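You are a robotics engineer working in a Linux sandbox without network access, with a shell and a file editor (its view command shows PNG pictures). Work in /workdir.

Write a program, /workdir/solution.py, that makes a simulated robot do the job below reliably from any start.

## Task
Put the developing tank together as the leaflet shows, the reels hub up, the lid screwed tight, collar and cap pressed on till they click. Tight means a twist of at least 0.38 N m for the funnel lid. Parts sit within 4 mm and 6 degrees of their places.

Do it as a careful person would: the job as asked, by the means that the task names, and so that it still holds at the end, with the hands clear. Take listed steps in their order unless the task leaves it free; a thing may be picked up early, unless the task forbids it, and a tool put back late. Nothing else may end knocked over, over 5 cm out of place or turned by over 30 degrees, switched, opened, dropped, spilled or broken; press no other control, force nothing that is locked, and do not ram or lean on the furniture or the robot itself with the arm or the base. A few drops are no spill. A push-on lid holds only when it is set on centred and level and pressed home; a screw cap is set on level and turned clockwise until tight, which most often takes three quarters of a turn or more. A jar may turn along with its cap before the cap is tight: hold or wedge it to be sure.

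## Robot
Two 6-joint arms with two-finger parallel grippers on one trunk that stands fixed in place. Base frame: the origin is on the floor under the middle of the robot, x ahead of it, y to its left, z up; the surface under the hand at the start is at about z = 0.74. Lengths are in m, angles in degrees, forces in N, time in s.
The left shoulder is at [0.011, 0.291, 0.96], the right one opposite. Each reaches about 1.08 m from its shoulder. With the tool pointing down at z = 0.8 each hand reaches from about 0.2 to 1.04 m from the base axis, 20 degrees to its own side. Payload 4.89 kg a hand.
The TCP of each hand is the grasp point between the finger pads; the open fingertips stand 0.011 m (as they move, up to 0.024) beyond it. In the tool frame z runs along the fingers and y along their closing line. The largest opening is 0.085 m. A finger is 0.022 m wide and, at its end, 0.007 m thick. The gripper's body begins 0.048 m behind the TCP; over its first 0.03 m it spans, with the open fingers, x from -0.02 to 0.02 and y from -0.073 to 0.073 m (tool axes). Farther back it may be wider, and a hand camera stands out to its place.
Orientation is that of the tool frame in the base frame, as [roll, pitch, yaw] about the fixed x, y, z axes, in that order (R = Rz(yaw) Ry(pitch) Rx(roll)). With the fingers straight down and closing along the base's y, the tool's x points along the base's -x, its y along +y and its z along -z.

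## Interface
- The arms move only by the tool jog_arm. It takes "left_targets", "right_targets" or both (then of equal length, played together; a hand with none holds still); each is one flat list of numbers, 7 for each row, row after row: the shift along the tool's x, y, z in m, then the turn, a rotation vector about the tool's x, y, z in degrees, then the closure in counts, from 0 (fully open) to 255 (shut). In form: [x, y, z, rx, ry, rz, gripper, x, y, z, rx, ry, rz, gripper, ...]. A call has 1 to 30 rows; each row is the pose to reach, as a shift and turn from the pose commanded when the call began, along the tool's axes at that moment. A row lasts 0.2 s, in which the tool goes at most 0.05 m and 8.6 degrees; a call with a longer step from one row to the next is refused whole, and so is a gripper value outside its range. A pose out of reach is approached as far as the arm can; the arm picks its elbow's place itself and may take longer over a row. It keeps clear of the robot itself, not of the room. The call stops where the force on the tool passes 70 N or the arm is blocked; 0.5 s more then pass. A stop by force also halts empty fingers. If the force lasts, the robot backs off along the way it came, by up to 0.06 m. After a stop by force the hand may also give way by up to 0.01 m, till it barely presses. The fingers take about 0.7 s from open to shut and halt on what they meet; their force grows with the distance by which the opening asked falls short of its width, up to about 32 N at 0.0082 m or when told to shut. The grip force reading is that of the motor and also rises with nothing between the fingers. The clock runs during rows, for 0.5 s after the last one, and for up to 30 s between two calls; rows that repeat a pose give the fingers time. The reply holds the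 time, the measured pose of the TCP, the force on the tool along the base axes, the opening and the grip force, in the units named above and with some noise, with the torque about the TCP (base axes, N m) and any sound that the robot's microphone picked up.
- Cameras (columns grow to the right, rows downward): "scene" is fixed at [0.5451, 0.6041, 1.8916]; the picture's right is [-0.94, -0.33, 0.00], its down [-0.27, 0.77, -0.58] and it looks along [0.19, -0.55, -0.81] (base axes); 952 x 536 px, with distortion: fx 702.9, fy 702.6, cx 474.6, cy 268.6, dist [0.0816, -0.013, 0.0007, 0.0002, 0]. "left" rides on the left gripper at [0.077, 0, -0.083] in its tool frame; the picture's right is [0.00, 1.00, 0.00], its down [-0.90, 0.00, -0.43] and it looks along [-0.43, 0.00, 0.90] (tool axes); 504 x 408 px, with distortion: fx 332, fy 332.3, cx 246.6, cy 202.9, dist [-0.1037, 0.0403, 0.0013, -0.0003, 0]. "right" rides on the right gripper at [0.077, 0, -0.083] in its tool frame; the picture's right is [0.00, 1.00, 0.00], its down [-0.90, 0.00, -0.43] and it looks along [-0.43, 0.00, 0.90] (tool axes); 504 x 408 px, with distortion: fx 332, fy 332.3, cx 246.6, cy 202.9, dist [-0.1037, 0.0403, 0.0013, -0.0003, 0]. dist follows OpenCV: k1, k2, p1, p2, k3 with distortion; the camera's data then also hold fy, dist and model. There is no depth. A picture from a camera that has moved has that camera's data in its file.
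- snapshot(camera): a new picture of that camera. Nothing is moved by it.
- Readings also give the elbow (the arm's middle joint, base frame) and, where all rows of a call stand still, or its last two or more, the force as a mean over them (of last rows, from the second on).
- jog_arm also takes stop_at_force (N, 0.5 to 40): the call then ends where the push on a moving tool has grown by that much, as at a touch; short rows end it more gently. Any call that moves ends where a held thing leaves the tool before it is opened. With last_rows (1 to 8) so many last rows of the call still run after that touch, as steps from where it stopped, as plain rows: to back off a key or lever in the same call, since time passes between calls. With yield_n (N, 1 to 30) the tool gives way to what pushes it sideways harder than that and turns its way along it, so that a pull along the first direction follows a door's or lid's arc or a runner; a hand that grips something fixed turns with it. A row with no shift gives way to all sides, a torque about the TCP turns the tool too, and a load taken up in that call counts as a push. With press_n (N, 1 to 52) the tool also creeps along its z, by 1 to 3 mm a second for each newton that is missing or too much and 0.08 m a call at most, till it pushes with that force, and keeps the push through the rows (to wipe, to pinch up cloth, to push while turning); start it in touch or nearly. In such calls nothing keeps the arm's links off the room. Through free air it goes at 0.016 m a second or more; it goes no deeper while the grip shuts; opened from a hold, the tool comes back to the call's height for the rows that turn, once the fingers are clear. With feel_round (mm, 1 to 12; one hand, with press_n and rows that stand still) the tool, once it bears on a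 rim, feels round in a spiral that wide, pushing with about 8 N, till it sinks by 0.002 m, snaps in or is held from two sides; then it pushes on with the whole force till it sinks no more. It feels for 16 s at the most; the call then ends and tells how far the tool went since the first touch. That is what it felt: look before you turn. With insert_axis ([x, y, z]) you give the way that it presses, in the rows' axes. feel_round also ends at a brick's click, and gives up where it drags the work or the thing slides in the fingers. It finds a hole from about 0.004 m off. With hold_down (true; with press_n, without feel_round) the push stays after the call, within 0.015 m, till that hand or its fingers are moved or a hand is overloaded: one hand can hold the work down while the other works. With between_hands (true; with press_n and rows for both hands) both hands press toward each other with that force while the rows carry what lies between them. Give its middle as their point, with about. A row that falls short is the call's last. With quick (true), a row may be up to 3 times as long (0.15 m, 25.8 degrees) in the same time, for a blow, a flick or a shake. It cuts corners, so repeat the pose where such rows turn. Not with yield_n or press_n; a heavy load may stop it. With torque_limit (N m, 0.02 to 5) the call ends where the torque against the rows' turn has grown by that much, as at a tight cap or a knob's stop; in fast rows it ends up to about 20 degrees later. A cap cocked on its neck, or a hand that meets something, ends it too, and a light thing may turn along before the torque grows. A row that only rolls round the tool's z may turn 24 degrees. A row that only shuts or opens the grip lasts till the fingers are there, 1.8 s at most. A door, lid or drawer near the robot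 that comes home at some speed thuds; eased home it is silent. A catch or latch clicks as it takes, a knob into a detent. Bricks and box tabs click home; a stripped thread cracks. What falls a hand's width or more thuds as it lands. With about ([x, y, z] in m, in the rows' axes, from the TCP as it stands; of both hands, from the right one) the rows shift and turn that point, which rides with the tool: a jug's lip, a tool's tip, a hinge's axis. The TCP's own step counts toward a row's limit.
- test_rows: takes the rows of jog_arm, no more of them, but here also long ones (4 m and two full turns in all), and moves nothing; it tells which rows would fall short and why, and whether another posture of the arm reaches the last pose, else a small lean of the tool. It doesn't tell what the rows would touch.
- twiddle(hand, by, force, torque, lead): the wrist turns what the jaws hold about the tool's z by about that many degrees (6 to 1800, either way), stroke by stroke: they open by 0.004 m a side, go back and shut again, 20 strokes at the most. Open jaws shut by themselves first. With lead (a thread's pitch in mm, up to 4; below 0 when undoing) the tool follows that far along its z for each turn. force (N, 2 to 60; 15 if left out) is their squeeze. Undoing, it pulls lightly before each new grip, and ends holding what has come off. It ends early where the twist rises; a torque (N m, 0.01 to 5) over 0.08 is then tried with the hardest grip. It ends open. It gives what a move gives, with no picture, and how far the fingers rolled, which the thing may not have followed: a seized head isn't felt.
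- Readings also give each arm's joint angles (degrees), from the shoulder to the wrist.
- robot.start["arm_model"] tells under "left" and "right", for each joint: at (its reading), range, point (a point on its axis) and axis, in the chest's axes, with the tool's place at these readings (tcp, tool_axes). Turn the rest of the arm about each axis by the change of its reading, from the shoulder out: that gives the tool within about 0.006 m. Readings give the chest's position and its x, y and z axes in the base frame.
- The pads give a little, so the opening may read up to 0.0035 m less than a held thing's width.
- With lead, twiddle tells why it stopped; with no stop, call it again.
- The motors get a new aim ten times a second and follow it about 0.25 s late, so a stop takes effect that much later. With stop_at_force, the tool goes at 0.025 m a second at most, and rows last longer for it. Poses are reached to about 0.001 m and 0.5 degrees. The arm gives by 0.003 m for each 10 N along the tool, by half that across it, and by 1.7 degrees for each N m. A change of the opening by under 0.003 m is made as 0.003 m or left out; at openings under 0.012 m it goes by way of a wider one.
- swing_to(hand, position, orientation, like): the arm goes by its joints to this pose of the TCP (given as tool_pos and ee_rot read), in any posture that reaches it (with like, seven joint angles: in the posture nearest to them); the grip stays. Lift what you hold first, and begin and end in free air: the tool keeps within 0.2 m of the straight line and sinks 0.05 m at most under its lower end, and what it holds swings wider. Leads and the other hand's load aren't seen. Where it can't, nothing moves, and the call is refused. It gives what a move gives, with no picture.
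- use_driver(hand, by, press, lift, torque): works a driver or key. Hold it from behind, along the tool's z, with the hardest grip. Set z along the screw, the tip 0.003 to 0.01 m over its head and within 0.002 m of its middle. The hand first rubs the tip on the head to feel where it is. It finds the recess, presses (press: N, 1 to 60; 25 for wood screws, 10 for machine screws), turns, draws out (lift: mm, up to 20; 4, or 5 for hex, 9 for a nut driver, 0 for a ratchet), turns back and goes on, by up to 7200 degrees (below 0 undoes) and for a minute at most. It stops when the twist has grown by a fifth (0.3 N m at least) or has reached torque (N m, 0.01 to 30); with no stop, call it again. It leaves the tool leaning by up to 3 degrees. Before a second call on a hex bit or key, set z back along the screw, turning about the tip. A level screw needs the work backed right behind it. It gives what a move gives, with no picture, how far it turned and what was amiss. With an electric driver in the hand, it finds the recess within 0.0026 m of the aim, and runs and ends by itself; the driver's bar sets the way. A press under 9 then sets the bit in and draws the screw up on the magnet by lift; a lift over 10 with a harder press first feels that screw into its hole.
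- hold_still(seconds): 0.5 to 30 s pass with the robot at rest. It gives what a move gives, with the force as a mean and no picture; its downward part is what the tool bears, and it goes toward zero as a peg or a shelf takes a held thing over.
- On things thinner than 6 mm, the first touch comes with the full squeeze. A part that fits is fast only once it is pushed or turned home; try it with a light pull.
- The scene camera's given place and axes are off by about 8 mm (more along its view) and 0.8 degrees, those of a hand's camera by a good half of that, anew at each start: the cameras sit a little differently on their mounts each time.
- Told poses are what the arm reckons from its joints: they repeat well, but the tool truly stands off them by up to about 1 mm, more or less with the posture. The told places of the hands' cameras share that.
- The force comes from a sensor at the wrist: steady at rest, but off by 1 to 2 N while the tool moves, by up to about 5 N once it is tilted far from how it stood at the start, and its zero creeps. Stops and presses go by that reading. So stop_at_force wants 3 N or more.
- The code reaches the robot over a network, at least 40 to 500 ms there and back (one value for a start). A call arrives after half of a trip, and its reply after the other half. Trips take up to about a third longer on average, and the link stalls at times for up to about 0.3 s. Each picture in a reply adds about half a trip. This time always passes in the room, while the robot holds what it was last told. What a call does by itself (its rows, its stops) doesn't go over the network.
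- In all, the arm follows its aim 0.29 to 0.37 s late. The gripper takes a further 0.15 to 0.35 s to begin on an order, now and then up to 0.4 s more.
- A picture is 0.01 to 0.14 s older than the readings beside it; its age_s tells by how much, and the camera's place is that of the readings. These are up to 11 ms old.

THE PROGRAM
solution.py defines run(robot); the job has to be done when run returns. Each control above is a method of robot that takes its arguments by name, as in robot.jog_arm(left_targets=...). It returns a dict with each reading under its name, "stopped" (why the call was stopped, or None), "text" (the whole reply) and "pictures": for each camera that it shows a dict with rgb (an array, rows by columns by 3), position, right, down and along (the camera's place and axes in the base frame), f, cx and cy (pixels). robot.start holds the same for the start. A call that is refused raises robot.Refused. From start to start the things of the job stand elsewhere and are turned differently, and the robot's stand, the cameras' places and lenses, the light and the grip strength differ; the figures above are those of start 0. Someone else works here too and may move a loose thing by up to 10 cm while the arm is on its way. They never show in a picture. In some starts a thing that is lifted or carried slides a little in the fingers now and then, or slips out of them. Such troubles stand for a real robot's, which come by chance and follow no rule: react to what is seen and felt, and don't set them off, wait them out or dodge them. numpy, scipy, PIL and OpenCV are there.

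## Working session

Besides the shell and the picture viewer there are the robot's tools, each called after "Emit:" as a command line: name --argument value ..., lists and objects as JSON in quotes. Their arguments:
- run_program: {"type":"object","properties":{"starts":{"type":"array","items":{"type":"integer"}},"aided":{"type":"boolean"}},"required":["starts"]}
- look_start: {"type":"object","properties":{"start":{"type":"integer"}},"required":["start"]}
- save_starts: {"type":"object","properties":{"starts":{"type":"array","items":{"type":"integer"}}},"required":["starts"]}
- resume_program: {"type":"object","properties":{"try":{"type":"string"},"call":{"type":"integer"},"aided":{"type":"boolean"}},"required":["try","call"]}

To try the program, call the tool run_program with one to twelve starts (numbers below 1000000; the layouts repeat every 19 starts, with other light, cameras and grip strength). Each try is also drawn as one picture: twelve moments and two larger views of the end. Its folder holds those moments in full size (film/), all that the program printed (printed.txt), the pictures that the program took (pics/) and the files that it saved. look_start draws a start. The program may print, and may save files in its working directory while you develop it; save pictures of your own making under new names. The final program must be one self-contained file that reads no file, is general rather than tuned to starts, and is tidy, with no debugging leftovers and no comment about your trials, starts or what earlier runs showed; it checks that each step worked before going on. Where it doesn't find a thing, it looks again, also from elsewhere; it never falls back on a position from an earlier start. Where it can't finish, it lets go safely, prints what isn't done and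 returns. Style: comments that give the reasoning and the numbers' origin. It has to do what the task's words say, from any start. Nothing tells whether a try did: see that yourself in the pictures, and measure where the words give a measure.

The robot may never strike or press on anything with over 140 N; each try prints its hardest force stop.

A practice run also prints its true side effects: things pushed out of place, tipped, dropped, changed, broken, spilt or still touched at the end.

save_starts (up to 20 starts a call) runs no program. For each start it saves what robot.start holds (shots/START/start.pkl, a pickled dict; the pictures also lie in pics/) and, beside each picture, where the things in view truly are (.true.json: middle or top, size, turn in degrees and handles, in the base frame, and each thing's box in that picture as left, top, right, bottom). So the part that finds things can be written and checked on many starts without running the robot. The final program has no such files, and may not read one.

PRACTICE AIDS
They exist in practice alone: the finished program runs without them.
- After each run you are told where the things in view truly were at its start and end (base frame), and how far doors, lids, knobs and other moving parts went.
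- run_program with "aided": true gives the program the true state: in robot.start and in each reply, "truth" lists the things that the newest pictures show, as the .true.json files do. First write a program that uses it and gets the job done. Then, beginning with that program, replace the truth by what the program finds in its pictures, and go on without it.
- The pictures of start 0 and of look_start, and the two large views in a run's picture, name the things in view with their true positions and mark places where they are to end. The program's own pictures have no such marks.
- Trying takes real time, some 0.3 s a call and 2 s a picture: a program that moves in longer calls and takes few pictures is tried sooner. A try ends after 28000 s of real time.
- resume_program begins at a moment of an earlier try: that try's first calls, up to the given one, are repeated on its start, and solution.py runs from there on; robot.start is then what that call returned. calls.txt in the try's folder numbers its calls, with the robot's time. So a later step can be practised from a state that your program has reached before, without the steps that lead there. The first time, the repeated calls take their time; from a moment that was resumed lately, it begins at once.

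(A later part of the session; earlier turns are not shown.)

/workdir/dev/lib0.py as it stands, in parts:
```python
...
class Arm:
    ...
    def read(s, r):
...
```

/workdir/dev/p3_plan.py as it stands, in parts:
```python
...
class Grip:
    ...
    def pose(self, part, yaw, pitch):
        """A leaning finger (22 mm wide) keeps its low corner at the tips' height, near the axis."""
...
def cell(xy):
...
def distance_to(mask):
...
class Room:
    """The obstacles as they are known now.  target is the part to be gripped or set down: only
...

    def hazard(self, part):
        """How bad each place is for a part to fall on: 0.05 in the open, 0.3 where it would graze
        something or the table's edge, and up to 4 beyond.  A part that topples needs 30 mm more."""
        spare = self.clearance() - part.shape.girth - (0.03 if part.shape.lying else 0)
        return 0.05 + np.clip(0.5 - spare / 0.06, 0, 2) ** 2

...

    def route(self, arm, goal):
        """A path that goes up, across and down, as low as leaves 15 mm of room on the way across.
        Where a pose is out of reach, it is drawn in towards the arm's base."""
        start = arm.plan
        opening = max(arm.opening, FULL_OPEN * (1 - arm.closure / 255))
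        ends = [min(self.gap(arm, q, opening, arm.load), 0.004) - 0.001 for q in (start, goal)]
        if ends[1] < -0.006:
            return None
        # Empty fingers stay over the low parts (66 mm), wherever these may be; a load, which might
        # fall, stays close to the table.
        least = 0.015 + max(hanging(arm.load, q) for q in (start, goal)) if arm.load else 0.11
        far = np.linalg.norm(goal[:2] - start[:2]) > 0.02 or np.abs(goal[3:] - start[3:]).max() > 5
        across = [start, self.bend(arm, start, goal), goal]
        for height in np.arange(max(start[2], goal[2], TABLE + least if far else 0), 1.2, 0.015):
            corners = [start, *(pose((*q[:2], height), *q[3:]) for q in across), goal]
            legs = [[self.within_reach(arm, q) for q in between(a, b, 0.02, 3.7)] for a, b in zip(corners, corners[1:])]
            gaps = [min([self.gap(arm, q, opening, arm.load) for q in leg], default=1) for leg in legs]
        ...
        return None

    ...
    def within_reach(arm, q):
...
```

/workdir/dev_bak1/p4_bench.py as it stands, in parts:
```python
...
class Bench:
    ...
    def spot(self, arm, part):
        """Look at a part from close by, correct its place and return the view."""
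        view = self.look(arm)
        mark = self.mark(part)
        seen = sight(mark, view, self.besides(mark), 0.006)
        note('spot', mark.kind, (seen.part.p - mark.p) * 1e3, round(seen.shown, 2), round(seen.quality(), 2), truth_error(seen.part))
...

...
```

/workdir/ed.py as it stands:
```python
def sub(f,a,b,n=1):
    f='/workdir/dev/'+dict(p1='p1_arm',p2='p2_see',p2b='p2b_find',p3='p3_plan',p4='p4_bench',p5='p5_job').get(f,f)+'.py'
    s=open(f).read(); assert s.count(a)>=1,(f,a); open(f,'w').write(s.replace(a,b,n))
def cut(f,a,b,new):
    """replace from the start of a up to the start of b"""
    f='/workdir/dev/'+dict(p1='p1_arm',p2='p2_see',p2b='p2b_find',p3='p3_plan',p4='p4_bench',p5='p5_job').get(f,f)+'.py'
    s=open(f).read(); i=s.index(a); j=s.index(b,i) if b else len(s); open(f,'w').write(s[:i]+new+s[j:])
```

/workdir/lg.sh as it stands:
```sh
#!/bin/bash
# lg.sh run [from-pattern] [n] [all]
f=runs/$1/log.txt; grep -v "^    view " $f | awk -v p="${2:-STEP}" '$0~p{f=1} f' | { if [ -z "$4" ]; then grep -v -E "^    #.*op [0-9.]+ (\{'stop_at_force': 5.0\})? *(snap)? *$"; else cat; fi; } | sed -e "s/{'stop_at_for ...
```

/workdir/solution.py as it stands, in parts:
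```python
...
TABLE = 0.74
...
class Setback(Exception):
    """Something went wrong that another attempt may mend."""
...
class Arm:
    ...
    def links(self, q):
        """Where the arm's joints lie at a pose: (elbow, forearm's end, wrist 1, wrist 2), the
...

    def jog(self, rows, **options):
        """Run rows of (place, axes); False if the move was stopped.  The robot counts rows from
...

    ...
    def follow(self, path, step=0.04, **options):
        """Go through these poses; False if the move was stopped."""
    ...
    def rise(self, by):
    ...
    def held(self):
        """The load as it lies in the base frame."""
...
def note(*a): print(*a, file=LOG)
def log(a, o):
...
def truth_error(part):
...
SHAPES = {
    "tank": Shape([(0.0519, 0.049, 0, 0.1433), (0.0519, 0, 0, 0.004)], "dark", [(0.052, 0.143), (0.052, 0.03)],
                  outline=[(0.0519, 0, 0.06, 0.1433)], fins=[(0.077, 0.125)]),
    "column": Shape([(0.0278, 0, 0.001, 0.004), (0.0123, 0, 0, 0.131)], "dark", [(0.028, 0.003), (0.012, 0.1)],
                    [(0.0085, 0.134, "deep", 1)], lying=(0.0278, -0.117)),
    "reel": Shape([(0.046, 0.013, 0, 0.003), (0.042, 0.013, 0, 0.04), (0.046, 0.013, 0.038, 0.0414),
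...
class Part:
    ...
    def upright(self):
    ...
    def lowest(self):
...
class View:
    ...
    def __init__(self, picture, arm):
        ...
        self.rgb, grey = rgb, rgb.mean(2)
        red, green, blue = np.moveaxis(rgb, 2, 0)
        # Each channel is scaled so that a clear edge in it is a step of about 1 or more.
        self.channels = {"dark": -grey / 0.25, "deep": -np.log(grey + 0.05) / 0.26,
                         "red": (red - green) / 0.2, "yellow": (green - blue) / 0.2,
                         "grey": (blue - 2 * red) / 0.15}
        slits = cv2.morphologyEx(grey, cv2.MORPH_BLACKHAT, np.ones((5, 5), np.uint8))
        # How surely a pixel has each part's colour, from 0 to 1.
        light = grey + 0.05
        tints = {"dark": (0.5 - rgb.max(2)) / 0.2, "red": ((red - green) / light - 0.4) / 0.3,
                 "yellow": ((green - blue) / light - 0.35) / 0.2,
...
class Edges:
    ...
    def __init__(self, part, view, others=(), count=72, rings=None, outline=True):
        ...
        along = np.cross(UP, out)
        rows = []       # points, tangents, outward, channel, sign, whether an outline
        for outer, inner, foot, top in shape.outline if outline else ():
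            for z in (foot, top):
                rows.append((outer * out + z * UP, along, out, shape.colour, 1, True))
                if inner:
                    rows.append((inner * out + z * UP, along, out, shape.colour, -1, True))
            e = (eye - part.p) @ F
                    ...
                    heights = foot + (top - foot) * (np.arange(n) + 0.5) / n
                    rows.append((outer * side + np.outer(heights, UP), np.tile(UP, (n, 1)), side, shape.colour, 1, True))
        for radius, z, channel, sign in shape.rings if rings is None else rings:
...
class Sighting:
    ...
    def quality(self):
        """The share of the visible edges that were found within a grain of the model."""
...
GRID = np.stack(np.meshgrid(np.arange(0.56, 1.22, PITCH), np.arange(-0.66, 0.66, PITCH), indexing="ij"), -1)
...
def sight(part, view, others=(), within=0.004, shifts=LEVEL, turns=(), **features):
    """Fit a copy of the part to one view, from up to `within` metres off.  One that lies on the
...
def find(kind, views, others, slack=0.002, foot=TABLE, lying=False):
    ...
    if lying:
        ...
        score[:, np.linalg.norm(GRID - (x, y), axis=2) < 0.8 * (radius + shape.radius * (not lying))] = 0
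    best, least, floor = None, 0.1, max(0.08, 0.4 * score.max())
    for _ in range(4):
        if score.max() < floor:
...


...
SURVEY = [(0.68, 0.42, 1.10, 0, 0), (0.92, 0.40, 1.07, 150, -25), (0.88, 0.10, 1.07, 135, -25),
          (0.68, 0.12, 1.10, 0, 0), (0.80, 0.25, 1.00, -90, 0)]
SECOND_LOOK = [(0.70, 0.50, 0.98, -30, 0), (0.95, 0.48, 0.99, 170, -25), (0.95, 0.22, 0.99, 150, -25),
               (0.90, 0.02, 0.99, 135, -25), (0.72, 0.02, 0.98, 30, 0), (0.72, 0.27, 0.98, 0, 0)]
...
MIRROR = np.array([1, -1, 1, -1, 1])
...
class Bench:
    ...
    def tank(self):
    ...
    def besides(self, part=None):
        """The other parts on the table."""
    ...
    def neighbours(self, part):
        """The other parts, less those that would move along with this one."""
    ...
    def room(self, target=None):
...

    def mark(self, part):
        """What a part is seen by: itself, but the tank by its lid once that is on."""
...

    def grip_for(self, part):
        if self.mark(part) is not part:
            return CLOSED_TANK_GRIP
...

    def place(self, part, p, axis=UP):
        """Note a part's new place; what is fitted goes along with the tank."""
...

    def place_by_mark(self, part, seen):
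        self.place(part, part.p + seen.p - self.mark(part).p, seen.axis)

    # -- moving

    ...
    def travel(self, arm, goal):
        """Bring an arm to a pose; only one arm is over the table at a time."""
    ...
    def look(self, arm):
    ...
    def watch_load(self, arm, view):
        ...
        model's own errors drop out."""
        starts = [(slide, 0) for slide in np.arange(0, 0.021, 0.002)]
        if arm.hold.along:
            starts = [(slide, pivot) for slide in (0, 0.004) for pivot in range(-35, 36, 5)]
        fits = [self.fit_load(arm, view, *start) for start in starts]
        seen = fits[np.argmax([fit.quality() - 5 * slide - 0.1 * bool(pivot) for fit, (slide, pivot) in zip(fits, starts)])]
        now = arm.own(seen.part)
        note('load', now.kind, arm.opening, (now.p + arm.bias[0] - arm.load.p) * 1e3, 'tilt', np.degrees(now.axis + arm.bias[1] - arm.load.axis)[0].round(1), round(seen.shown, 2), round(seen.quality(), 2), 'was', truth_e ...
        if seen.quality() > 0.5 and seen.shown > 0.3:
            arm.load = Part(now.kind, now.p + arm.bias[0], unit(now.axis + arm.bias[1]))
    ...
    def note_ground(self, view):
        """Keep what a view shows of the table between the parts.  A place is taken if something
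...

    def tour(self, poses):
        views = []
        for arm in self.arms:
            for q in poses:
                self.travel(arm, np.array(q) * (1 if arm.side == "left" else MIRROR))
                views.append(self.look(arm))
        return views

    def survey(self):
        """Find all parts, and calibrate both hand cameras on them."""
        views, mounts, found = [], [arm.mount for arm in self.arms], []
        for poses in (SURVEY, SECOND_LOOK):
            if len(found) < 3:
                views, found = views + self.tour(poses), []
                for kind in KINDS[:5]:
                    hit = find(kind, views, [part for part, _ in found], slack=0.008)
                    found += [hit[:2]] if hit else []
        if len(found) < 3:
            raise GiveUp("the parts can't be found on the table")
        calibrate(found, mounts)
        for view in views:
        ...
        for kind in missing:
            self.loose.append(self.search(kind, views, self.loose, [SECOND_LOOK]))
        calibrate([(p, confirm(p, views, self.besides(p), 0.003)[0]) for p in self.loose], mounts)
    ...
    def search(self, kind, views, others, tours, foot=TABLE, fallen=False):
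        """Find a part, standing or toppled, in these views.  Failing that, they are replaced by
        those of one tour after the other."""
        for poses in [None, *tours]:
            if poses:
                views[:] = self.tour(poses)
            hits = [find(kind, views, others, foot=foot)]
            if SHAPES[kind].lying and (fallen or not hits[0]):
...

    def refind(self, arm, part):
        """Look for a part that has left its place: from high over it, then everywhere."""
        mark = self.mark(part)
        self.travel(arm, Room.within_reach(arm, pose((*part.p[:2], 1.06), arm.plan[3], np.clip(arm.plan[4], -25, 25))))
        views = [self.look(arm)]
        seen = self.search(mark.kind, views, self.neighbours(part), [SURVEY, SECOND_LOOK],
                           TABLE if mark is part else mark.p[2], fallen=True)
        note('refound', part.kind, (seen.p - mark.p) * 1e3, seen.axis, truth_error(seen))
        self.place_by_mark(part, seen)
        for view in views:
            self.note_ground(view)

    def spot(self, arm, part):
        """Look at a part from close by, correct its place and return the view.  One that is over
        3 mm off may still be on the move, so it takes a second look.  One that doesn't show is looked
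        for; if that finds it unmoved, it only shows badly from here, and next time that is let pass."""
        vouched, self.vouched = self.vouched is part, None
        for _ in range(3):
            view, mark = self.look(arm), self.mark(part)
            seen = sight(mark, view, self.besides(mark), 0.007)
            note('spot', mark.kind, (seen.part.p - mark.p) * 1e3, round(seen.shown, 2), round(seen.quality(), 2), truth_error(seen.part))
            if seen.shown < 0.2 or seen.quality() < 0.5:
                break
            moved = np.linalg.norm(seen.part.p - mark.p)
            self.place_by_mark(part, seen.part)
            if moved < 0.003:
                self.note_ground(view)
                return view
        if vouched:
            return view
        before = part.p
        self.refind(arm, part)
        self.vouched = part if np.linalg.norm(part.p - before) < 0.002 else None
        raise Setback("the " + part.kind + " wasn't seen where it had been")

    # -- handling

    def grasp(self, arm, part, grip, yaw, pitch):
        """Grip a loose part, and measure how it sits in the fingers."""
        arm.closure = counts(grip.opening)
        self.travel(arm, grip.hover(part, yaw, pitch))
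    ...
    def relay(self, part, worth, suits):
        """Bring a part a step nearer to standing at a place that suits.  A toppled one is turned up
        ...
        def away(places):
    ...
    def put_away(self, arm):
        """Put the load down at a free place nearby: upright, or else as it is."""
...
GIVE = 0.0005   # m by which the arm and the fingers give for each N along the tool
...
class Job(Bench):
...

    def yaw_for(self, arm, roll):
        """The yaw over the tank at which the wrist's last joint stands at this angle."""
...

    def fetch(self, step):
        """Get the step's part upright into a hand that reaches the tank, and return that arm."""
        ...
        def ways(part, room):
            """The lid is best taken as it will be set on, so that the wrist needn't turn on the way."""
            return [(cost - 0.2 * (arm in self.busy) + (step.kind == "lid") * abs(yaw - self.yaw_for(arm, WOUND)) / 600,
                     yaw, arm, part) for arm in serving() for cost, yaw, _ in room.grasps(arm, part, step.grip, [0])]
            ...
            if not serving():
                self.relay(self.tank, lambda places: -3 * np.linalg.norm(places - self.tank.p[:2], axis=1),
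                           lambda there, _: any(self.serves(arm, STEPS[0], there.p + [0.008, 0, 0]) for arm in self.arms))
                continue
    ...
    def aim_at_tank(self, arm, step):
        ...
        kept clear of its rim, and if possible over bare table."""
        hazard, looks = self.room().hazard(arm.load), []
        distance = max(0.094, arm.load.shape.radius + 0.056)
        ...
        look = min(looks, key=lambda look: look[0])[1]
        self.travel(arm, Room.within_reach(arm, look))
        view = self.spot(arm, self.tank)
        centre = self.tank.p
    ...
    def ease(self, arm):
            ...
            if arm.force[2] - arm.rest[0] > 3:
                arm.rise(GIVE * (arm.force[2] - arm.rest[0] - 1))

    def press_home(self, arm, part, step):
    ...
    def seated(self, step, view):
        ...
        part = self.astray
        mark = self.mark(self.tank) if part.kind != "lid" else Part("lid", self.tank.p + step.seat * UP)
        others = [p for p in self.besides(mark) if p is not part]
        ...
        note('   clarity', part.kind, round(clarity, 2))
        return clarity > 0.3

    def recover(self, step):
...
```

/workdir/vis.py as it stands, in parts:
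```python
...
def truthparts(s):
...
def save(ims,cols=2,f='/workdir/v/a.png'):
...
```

```bash
cd /workdir; cat > /tmp/e.py <<'EOF'
from ed import *
# ease
sub('p5','''                arm.rise(GIVE * (arm.force[2] - arm.rest[0] - 1))
''','''                arm.follow([arm.pose + [0, 0, GIVE * (arm.force[2] - arm.rest[0] - 1), 0, 0]])
                arm.plan = arm.pose
''')
# rod channel
sub('p2','''        red, green, blue = np.moveaxis(rgb, 2, 0)
''','''        red, green, blue = np.moveaxis(rgb, 2, 0)
        light = grey + 0.05
''')
sub('p2','''-np.log(grey + 0.05) / 0.26''','''-np.log(light) / 0.26''')
sub('p2','''"grey": (blue - 2 * red) / 0.15}''','''"grey": (blue - 2 * red) / 0.15, "blue": (blue - red) / light / 0.06 - red / 0.25}''')
sub('p2','''        light = grey + 0.05
        tints''','''        tints''')
sub('p2','''        rows = []       # points''','''        # A rod that lies is hemmed by a shadow as dark as itself; only its bluish hue tells them apart.
        colour = "blue" if shape.colour == "grey" and not part.upright() else shape.colour
        rows = []       # points''')
sub('p2','out, shape.colour, 1, True','out, colour, 1, True'); sub('p2','out, shape.colour, -1, True','out, colour, -1, True'); sub('p2','side, shape.colour, 1, True','side, colour, 1, True')
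sub('p2b','max(0.08, 0.4 * score.max())\n    for _ in range(4):','max(0.08, 0.3 * score.max())\n    for _ in range(6):')
# marks
cut('p4','    def mark(self, part):','    def grip_for','''    def marks(self, part):
        """What a part can be seen by: itself, but the tank also by what stands out of it, and only
        by its lid once that is on."""
        on = {p.kind: p for p in self.fitted if part.kind == "tank"}
        return [on["lid"]] if "lid" in on else [part] + [on[kind] for kind in ("collar", "column") if kind in on]

''')
sub('p4','if self.mark(part) is not part:','if part not in self.marks(part):')
cut('p4','    def place_by_mark','    # -- moving','''    def place_by_mark(self, part, mark, seen):
        self.place(part, part.p + seen.p - mark.p, seen.axis)

''')
cut('p4','    def tour(self, poses):','    def survey','''    def tour(self, poses):
        views = []
        for arm in self.arms:
            for q in poses:
                self.travel(arm, np.array(q) * (1 if arm.side == "left" else MIRROR))
                views.append(self.look(arm))
        return views

    def look_round(self, arm, place):
        """Views of a place from three sides.  A load is put down first, well away from there."""
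        if arm.load:
            self.ground[(np.linalg.norm(GRID - place[:2], axis=2) < 0.18) & (self.ground > 0)] = 0
            self.put_away(arm)
        arm.closure, views = 0, []
        for roll in np.copysign(120, arm.links(arm.plan)[2]) * np.array([1, 0, -1]):
            self.travel(arm, Room.within_reach(arm, pose((*place[:2], 1.04), arm.yaw_at(place, roll))))
            views.append(self.look(arm))
        return views

''')
sub('p1','''    def jog(self, rows''','''    def yaw_at(self, place, roll):
        """The yaw over a place at which the last joint stands at this angle."""
        return roll - self.links(pose((*place[:2], 0.95), 0))[2]

    def jog(self, rows''')
cut('p5','    def yaw_for','    def fetch','')
for _ in range(5):
    try: sub('p5','self.yaw_for(arm, ','arm.yaw_at(self.tank.p, ')
    except AssertionError: pass
sub('p4','self.loose, [SECOND_LOOK]))','self.loose, [lambda: self.tour(SECOND_LOOK)]))')
sub('p4','''        for poses in [None, *tours]:
            if poses:
                views[:] = self.tour(poses)
''','''        for tour in [None, *tours]:
            if tour:
                views[:] = tour()
''')
cut('p4','    def refind','    # -- handling','''    def refind(self, arm, part):
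        """Look for a part that has left its place: from high over it, round about, then everywhere."""
        mark = self.marks(part)[0]
        self.travel(arm, Room.within_reach(arm, pose((*part.p[:2], 1.06), arm.plan[3], np.clip(arm.plan[4], -25, 25))))
        views = [self.look(arm)]
        tours = [lambda: self.look_round(arm, part.p), lambda: self.tour(SURVEY), lambda: self.tour(SECOND_LOOK)]
        seen = self.search(mark.kind, views, self.neighbours(part), tours, TABLE if mark is part else mark.p[2], fallen=True)
        note('refound', part.kind, (seen.p - mark.p) * 1e3, seen.axis, truth_error(seen))
        self.place_by_mark(part, mark, seen)
        for view in views:
            self.note_ground(view)

    def sight_best(self, part, view, within):
        """The mark that a part shows best by, and its sighting."""
        return max(((mark, sight(mark, view, self.besides(mark), within)) for mark in self.marks(part)),
                   key=lambda pair: pair[1].shown * pair[1].quality())

    def spot(self, arm, part):
        """Look at a part from close by, correct its place and return the view.  One that is over
        3 mm off may still be on the move, so it takes a second look.  One that doesn't show is looked
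        for; if that finds it unmoved, it only shows badly from here, and next time that is let pass."""
        vouched, self.vouched = self.vouched is part, None
        for _ in range(3):
            view = self.look(arm)
            mark, seen = self.sight_best(part, view, 0.007)
            note('spot', mark.kind, (seen.part.p - mark.p) * 1e3, round(seen.shown, 2), round(seen.quality(), 2), truth_error(seen.part))
            if seen.shown < 0.2 or seen.quality() < 0.5:
                break
            moved = np.linalg.norm(seen.part.p - mark.p)
            self.place_by_mark(part, mark, seen.part)
            if moved < 0.003:
                self.note_ground(view)
                return view
        if vouched:
            return view
        before = part.p
        self.refind(arm, part)
        self.vouched = part if np.linalg.norm(part.p - before) < 0.002 else None
        raise Setback("the " + part.kind + " wasn't seen where it had been")

''')
sub('p4','''        view, mark = self.look(arm), self.mark(part)
        seen = sight(mark, view, self.besides(mark))
''','''        view = self.look(arm)
        mark, seen = self.sight_best(part, view, 0.004)
''')
sub('p4','''            self.place_by_mark(part, seen.part)
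        self.loose.remove''','''            self.place_by_mark(part, mark, seen.part)
        self.loose.remove''')
sub('p5','mark = self.mark(self.tank) if','mark = self.marks(self.tank)[0] if')
sub('p5','''        return clarity > 0.3
''','''        if clarity > 0.3:
            part.p = sight(part, view, self.besides(), 0.002, rings=step.rings, outline=False).part.p
        note('   offset', (part.p - self.tank.p) * 1e3)
        return clarity > 0.3
''')
sub('p4','''        starts = [(slide, 0) for slide in np.arange(0, 0.021, 0.002)]
        if arm.hold.along:
            starts = [(slide, pivot) for slide in (0, 0.004) for pivot in range(-35, 36, 5)]
''','''        starts, least = [(slide, 0) for slide in np.arange(-0.006, 0.021, 0.002)], 0.5
        if arm.hold.along:
            starts, least = [(slide, pivot) for slide in (0, 0.004) for pivot in range(-35, 36, 5)], 0.3
''')
sub('p4','- 5 * slide -','- 5 * abs(slide) -')
sub('p4','seen.shown > 0.3:','seen.shown > least:')
# hazard and ramp
cut('p3','    def hazard(self, part):','    def route(','''    def hazard(self, shape):
        """How bad each place is for a part to fall on: 0.05 in the open, 0.3 where it would graze
        something, and up to 4 beyond.  A part that topples needs 30 mm more, and it may bounce and
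        roll off the table from its own length and 80 mm away."""
        spare = self.clearance() - shape.girth - (0.03 if shape.lying else 0)
        hazard = 0.05 + np.clip(0.5 - spare / 0.06, 0, 2) ** 2
        if shape.lying:
            inland = distance_to(cv2.blur((self.ground > 0).astype(np.float32), (31, 31)) < 0.5)
            hazard += 2 * np.clip(1 - inland / (shape.height + 0.08), 0, 1) ** 2
        return hazard

    def bend(self, arm, start, goal, rising=False):
        """The corner of the way across.  A load is carried round other things rather than over them.
        With rising, it stays low up to the corner, where a fall does little harm, and is raised there."""
        ends, corners = np.array([start[:2], goal[:2]]), GRID[::6, ::6].reshape(-1, 2)
        if not arm.load or np.linalg.norm(ends[1] - ends[0]) < 0.05:
            return start if rising else (start + goal) / 2
        reach = 0.84 if rising else max(0.8, *np.linalg.norm(ends - arm.base[:2], axis=1))
        corners = np.vstack([ends[0], ends.mean(0), corners[np.linalg.norm(corners - arm.base[:2], axis=1) < reach]])
        legs = corners - ends[:, None]
        passed = cell(ends[:, None] + np.linspace(0, 1, 30)[:, None, None, None] * legs)
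        lengths, hazard = np.linalg.norm(legs, axis=2), self.hazard(arm.load.shape)[passed]
        harm = lengths * hazard.mean(0)
        if rising:
            clearance = self.clearance()[passed][:, 0]
            blocked = clearance.min(0) < np.minimum(arm.load.shape.girth + 0.02, clearance[0] - 0.002)
            harm[0] = 0.15 * harm[0] + 0.12 * hazard[-1, 0] + blocked
        best = np.argmin(harm.sum(0))
        return np.r_[corners[best], (start + (goal - start) * lengths[0, best] / lengths[:, best].sum())[2:]]

''')
sub('p5','self.room().hazard(arm.load), []','self.room().hazard(arm.load.shape), []')
sub('p5','''        self.travel(arm, Room.within_reach(arm, look))
''','''        if arm.load.shape.lying and arm.held().lowest() < TABLE + 0.05:
            corner = self.room().bend(arm, arm.plan, look, rising=True)
            note('ramp', arm.plan[:2], corner[:2], look[:2])
            self.travel(arm, pose((*corner[:2], arm.plan[2] + 0.003), *corner[3:]))
        self.travel(arm, Room.within_reach(arm, look))
''')
sub('p5','''                self.relay(self.tank, lambda places: -3 * np.linalg.norm(places - self.tank.p[:2], axis=1),
''','''                hazard = self.room(self.tank).hazard(SHAPES["column"])
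                self.relay(self.tank, lambda places: -np.linalg.norm(places - self.tank.p[:2], axis=1) - hazard[cell(places)] / 2,
''')
EOF
python3 /tmp/e.py; python3 build.py; grep -n "self.mark(\|yaw_for" solution.py; cat > t23.py <<'EOF'
import sys,glob
exec(open('vis.py').read().split("if __name__")[0]); exec(open('dev/p3_plan.py').read())
ims=[]
for d in sorted(glob.glob('runs/024*'))[:8]:
    g=np.load(d+'/ground.npy'); P=truthparts(int(d.split('start')[1])); P=[p for p in P if p.kind!='column']
    h=Room(P,g).hazard(SHAPES['column'])
    a=np.dstack([np.clip(h/1.5,0,1)*255,(g>0)*120,(g<0)*255]).astype(np.uint8)[::-1,::-1]
    ims.append(cv2.resize(a,None,fx=1.3,fy=1.3,interpolation=cv2.INTER_NEAREST))
save(ims,cols=3)
EOF
python3 t23.py
```

```text
1555 lines
```

View /workdir/v/a.png

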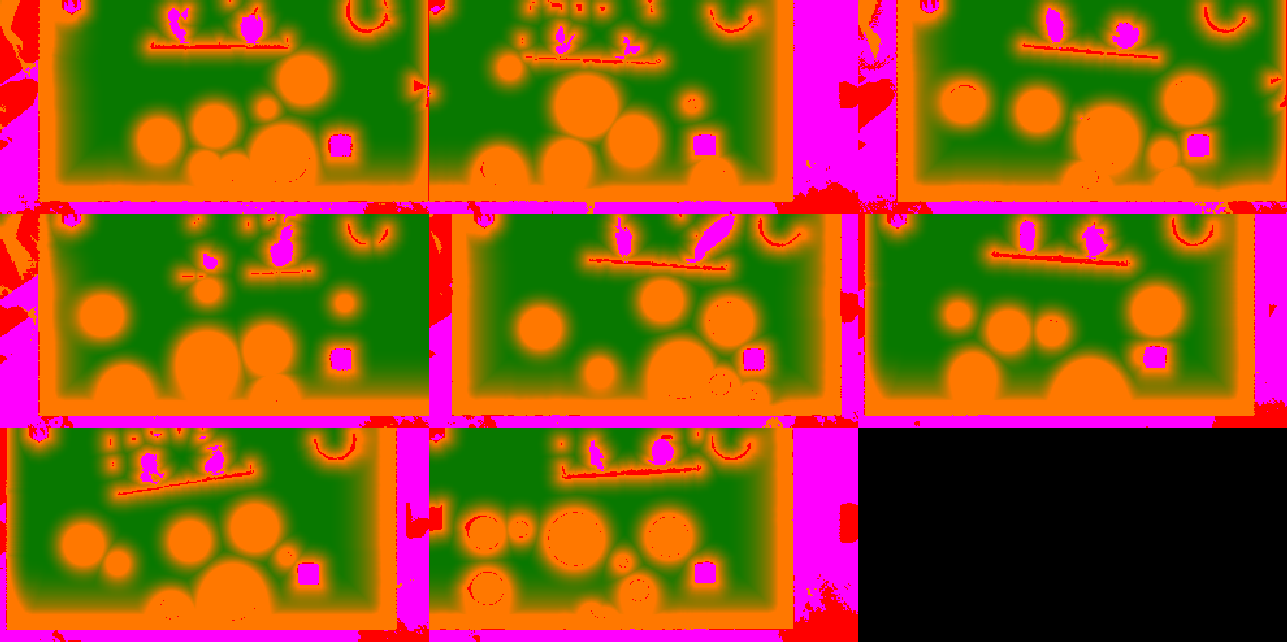

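Emit:
run_program --starts '[28,25,27,30]' --aided true

```text
start 28: the program ran to its end; ended at 234 s after 122 calls; force stops 16, the hardest at 101 N; side effects: none; picture: runs/025_start28/film.png
truly, at the start (base frame, m): developing tank middle [0.878, 0.212, 0.813], turned 13.0 degrees; centre column middle [0.666, 0.131, 0.807], turned 142.0 degrees; film reel middle [0.896, 0.488, 0.767], turned -24.0 degrees; film reel middle [0.726, 0.481, 0.767], turned -144.0 degrees; stirring rod middle [0.805, 0.062, 0.773], turned 82.0 degrees; reel collar middle [0.908, 0.378, 0.746], turned 97.0 degrees; funnel lid middle [0.885, -0.078, 0.762], turned 91.0 degrees; tank cap middle [0.719, 0.016, 0.748], turned 168.0 degrees; rod holder middle [0.77, -0.19, 0.755], turned -90.0 degrees
truly, at the end (base frame, m): developing tank middle [0.825, 0.227, 0.813], turned 21.0 degrees; centre column middle [0.936, 0.084, 0.807], turned 74.0 degrees; film reel middle [0.936, 0.085, 0.771], turned -21.0 degrees; film reel middle [0.936, 0.085, 0.825], turned -139.0 degrees; stirring rod middle [0.805, 0.062, 0.773], turned 82.0 degrees; reel collar middle [0.908, 0.378, 0.746], turned 97.0 degrees; funnel lid middle [0.885, -0.078, 0.762], turned 91.0 degrees; tank cap middle [0.719, 0.016, 0.748], turned 168.0 degrees
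 after the stop); the commanded pose is now the measured one
Trying again: the arm was stopped: stopped in row 1 (left hand): the force on the tool passed its limit at 70 N (the readings are from after the stop); the commanded pose is now the measured one
Trying again: the arm was stopped: stopped in row 1 (left hand): the force on the tool passed its limit at 85 N (the readings are from after the stop); the commanded pose is now the measured one
Trying again: the arm was stopped: stopped in row 1 (left hand): the force on the tool passed its limit at 79 N (the readings are from after the stop); the commanded pose is now the measured one
Trying again: the arm was stopped: stopped in row 1 (left hand): the force on the tool passed its limit at 88 N (the readings are from after the stop); the commanded pose is now the measured one
Trying again: the arm was stopped: stopped in row 1 (left hand): the force on the tool passed its limit at 88 N (the readings are from after the stop); the commanded pose is now the measured one
Trying again: the arm was stopped: stopped in row 1 (left hand): the force on the tool passed its limit at 87 N (the readings are from after the stop); the commanded pose is now the measured one
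Trying again: the arm was stopped: stopped in row 1 (left hand): the force on the tool passed its limit at 85 N (the readings are from after the stop); the commanded pose is now the measured one
Trying again: the arm was stopped: stopped in row 1 (left hand): the force on the tool passed its limit at 88 N (the readings are from after the stop); the commanded pose is now the measured one
Trying again: the arm was stopped: stopped in row 1 (left hand): the force on the tool passed its limit at 87 N (the readings are from after the stop); the commanded pose is now the measured one
Trying again: the arm was stopped: stopped in row 1 (left hand): the force on the tool passed its limit at 85 N (the readings are from after the stop); the commanded pose is now the measured one
Stopped, because the reel could not be fitted. Not fitted: reel, collar, lid, rod, cap
While drawing back: the arm was stopped: stopped in row 1 (left hand): the force on the tool passed its limit at 85 N (the readings are from after the stop); the commanded pose is now the measured one
While drawing back: the arm was stopped: stopped in row 1 (left hand): the force on the tool passed its limit at 88 N (the readings are from after the stop); the commanded pose is now the measured one

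start 25: the program ran to its end; ended at 423 s after 219 calls; force stops 0; side effects: none; picture: runs/025_start25/film.png
truly, at the start (base frame, m): developing tank middle [0.733, -0.117, 0.813], turned 173.0 degrees; centre column middle [0.891, 0.158, 0.807], turned 56.0 degrees; film reel middle [0.952, -0.059, 0.767], turned -112.0 degrees; film reel middle [0.867, 0.316, 0.767], turned 64.0 degrees; stirring rod middle [0.661, -0.337, 0.773], turned 3.0 degrees; reel collar middle [0.738, 0.135, 0.746], turned 46.0 degrees; funnel lid middle [0.888, -0.265, 0.762], turned 9.0 degrees; tank cap middle [0.694, -0.236, 0.748], turned 83.0 degrees; rod holder middle [0.77, -0.34, 0.755], turned -90.0 degrees
truly, at the end (base frame, m): developing tank middle [0.737, -0.116, 0.813], turned 174.0 degrees; centre column middle [0.738, -0.115, 0.811], turned 50.0 degrees; film reel middle [0.738, -0.115, 0.829], turned -117.0 degrees; film reel middle [0.738, -0.115, 0.775], turned 63.0 degrees; reel collar middle [0.738, -0.115, 0.863], turned 62.0 degrees; funnel lid middle [0.737, -0.116, 0.894], turned 1.0 degrees; tank cap middle [0.737, -0.116, 0.912], turned 58.0 degrees
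Trying again: the collar slipped out of the fingers
Trying again: the rod slipped out of the fingers
The tank is put together.

start 27: the program ran to its end; ended at 375 s after 154 calls; force stops 0; side effects: none; picture: runs/025_start27/film.png
truly, at the start (base frame, m): developing tank middle [0.709, -0.057, 0.813], turned -87.0 degrees; centre column middle [0.912, 0.2, 0.807], turned 88.0 degrees; film reel middle [0.859, 0.402, 0.767], turned -164.0 degrees; film reel middle [0.871, 0.075, 0.767], turned 89.0 degrees; stirring rod middle [0.824, -0.223, 0.773], turned -169.0 degrees; reel collar middle [0.803, 0.297, 0.746], turned -38.0 degrees; funnel lid middle [0.912, -0.124, 0.762], turned 15.0 degrees; tank cap middle [0.665, 0.133, 0.748], turned -72.0 degrees; rod holder middle [0.77, -0.29, 0.755], turned -90.0 degrees
truly, at the end (base frame, m): developing tank middle [0.712, -0.053, 0.813], turned -88.0 degrees; centre column middle [0.712, -0.052, 0.811], turned 100.0 degrees; film reel middle [0.712, -0.052, 0.775], turned -137.0 degrees; film reel middle [0.713, -0.052, 0.829], turned 167.0 degrees; stirring rod middle [0.712, -0.054, 0.878], turned -158.0 degrees; reel collar middle [0.712, -0.052, 0.863], turned -40.0 degrees; funnel lid middle [0.712, -0.053, 0.894], turned 25.0 degrees; tank cap middle [0.712, -0.053, 0.912], turned -58.0 degrees
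Trying again: the reel wasn't seen where it had been
The tank is put together.

start 30: the program ran to its end; ended at 358 s after 177 calls; force stops 0; side effects: none; picture: runs/025_start30/film.png
truly, at the start (base frame, m): developing tank middle [0.798, 0.106, 0.813], turned 113.0 degrees; centre column middle [0.668, 0.019, 0.807], turned -152.0 degrees; film reel middle [0.986, 0.437, 0.767], turned -167.0 degrees; film reel middle [0.775, 0.371, 0.767], turned -94.0 degrees; stirring rod middle [0.907, -0.281, 0.773], turned 159.0 degrees; reel collar middle [0.661, -0.089, 0.746], turned 44.0 degrees; funnel lid middle [0.873, -0.158, 0.762], turned 73.0 degrees; tank cap middle [0.698, -0.196, 0.748], turned 163.0 degrees; rod holder middle [0.77, -0.29, 0.755], turned -90.0 degrees
truly, at the end (base frame, m): developing tank middle [0.803, 0.106, 0.813], turned 114.0 degrees; funnel lid middle [0.803, 0.106, 0.894], turned -171.0 degrees; tank cap middle [0.803, 0.106, 0.912], turned 130.0 degrees
The tank is put together.
```

```bash
cd /workdir; ./lg.sh 025_start28 "STEP column" 75 all | sed -e "s/T \[[^]]*\] //" | cut -c1-165
```

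```text
STEP column
 #23 r 0.5497 -0.5495 1.0993 0.1 -0.0 F [ 0.2 -0.1 0.2] op 0.0852 
 #24 l 0.6664 0.1295 0.9311 -0.0 -0.0 F [-0.3 -0.5 0.6] op 0.0492 
spot column [0.35 0.31 0. ] 1.0 0.9 ERR [ 0.66 -1.01 -0.5 ] tilt 0
 #26 l 0.6668 0.1304 0.8729 -0.0 -0.0 F [ 0.2 -0.3 0.2] op 0.0492 saf5.0 
 #27 l 0.6668 0.1304 0.8730 -0.0 -0.0 F [ 0.2 -0.3 0.9] op 0.0248 
gripped column 0.0248 [-0.05 0.14 0. ] 0.77 0.65 ERR [ 0.62 -0.93 -0.5 ] tilt 0
 #29 l 0.6663 0.1297 0.8929 -0.0 -0.0 F [0. 0.3 0.1] op 0.0248 
ramp [0.67 0.13] [0.76 0.13] [0.85 0.12]
 #30 l 0.7600 0.1244 0.8964 -20.0 -0.2 F [-0.1 -0.2 0.2] op 0.0248 
 #31 l 0.8478 0.1222 1.0610 -40.1 -0.2 F [ 0. -1.1 -0.2] op 0.0248 
load column 0.0248 [ 0.34 0. -1.68] tilt -0.1 0.76 0.75 was ERR [-0.5 -1.52 -0.5 ] tilt 0
 now ERR [-0.63 -1.41 1.18] tilt 0
spot tank [-0.24 -0.08 0. ] 1.0 0.97 ERR [-0.44 -1.08 -0.35] tilt 0
 #33 l 0.8777 0.2108 1.0292 -40.1 0.3 F [ 0. -0.2 -0.6] op 0.0248 
 #34 l 0.8777 0.2104 0.8773 -40.1 0.3 F [-0.3 -0.2 0.9] op 0.0248 saf4.0 row 13 (left hand): touch 
lowered column 0.0059 0.01 [-0.3 -0.2 0.9]
 #35 l 0.8777 0.2104 0.8773 -40.1 0.3 F [-0.1 -0.3 0. ] op 0.0408 
 #36 l 0.8776 0.2103 0.9446 -40.1 0.1 F [ 0. 0.2 -0.3] op 0.0408 
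inspect column tank [ 0.87 -0.39 0. ] 0.8 0.89
 truth [('tank', [0, 0], 0.74, 0), ('column', [-1, -1], 0.744, 0)]
 clarity column 1.0
 offset [-0.91 -0.22 4. ]
STEP reel
 #38 l 0.8974 0.4867 0.8529 -0.2 -0.1 F [-0.3 0.3 0.3] op 0.0596 
spot reel [1.58 0.5 0. ] 1.0 0.89 ERR [ 1.42 -0.85 0.5 ] tilt 0
 #40 l 0.8972 0.4868 0.8080 -0.2 -0.1 F [-0.3 0.4 0.3] op 0.0596 saf5.0 
 #41 l 0.8972 0.4868 0.8081 -0.2 -0.1 F [-0.4 -0.1 1.2] op 0.0336 
gripped reel 0.0336 [-0.28 0.15 0. ] 0.63 0.89 ERR [ 1.14 -0.93 0.5 ] tilt 0
 #43 l 0.8974 0.4871 0.8277 -0.2 -0.1 F [-0.3 0.3 -0.3] op 0.0336 
 #44 l 0.8614 0.3100 0.9955 34.7 -0.0 F [-0.3 -0.6 -1.5] op 0.0336 
load reel 0.0336 [-0.24 -0. 0.18] tilt 0.3 0.63 0.85 was ERR [ 0.17 -0.66 -0.1 ] tilt 0
 now ERR [ 0.27 -0.6 -0.27] tilt 0
spot tank [-0.19 1.13 0. ] 0.64 0.91 ERR [ 0.24 -0.34 -0.35] tilt 0
column top [ 0.17 -0.52 0. ] [-0.75 -0.74 4. ] 1.0 1.0
 #46 l 0.8783 0.2110 0.9657 34.7 0.0 F [-0.2 -0.3 -0.2] op 0.0336 
 #47 l 0.8781 0.2116 0.8684 34.7 -0.3 F [ 0. -0.3 -0.1] op 0.0336 saf4.0 
lowered reel 0.0601 0.063 [ 0. -0.3 -0.1]
 #48 l 0.8781 0.2116 0.8682 34.7 -0.3 F [-0.1 -0.5 0.1] op 0.0428 
 #49 l 0.8776 0.2105 0.9443 34.7 -0.3 F [ 0.2 -0.1 -0.5] op 0.0428 
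inspect reel tank [0.24 0.06 0. ] 0.77 0.96
 truth [('tank', [0, 0], 0.74, 0), ('column', [-1, -1], 0.744, 0), ('reel', [-1, 0], 0.748, 0)]
 clarity reel 0.55
 offset [-0.23 0.27 8. ]
STEP reel
 #51 l 0.7244 0.4788 0.8518 0.1 -0.0 F [0. 0.3 0.6] op 0.06 
spot reel [0.86 0.86 0. ] 1.0 0.9 ERR [ 0.37 -0.92 0.5 ] tilt 0
 #53 l 0.7256 0.4795 0.8074 0.2 0.1 F [-0.4 -0.8 0.6] op 0.06 saf5.0 
 #54 l 0.7256 0.4796 0.8075 0.2 -0.0 F [-0.4 -0.2 0.6] op 0.0324 
gripped reel 0.0324 [-0. 0.17 0. ] 0.61 0.87 ERR [ 0.37 -0.11 0.5 ] tilt 0
 #56 l 0.7260 0.4798 0.8277 0.2 0.1 F [-0.5 0.2 -0.9] op 0.0324 
 #57 l 0.8617 0.3116 0.9952 34.9 -0.1 F [-0.5 -0.5 -0.3] op 0.0324 
load reel 0.0324 [-0.19 0.01 7.27] tilt 0.2 0.66 0.86 was ERR [0.19 0.13 7.2 ] tilt 0
 now ERR [ 0.26 0.17 -0.07] tilt 0
spot tank [-0.38 0.7 0. ] 0.71 0.76 ERR [ 0.1 0.42 -0.35] tilt 0
column top [ 0.08 -0.16 0. ] [-0.66 -0.9 4. ] 1.0 1.0
 #59 l 0.8768 0.2113 0.9736 34.9 -0.0 F [ 0. 0.1 -0.3] op 0.0324 
 #60 l 0.8772 0.2113 0.8847 34.9 -0.2 F [-0.3 -0.4 1.2] op 0.0248 saf4.0 row 14 (left hand): touch 
lowered reel 0.0698 0.065 [-0.3 -0.4 1.2]
load reel 0.0248 [-2.93 -0.03 8.79] tilt 3.1 0.58 0.48 was ERR [0.55 1.03 8.43] tilt 0
 now ERR [0.55 1.03 8.43] tilt 0
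 #62 l 0.8763 0.2107 0.9775 34.9 -0.3 F [-0.5 -0.5 -1.9] op 0.0248 
SETBACK the reel caught on the way in
 #63 l 0.8353 0.3047 1.0026 49.8 -0.2 F [ 0.2 -1.4 -1.9] op 0.0248 
 MOVED tank [0.837, 0.303, 0.813] tilt 0 from [0.878, 0.212, 0.813]
load reel 0.0248 [-1.04 0.02 9.33] tilt 1.1 0.64 0.57 was ERR [-0.36 1.34 8.32] tilt 0
 now ERR [-0.05 1.71 -1.01] tilt 0
spot tank [0. 0. 0.] 0.8 0.0 ERR [ 41.1 -90.58 -0.35] tilt 0
 #65 l 0.8778 0.2131 1.0602 49.8 -0.2 F [-0.5 -0.5 -1.5] op 0.0248 
load reel 0.0248 [-1.31 -0. -0.57] tilt 1.4 0.62 0.53 was ERR [-0.47 1.04 -0.41] tilt 0
 now ERR [-0.06 1.53 0.13] tilt 0
 #67 l 0.8032 0.4557 0.8761 45.1 -1.7 F [-6.1 -1. 52.4] op 0.0248 
 MOVED column [0.801, 0.455, 0.807] tilt 0 from [0.836, 0.305, 0.929]
load reel 0.0248 [ 6.22 -0. -0.2 ] tilt -6.7 0.65 0.57 was ERR [ 2.48 0.92 -5. ] tilt 1
 now ERR [ 0.37 -1.2 -4.75] tilt 1
```

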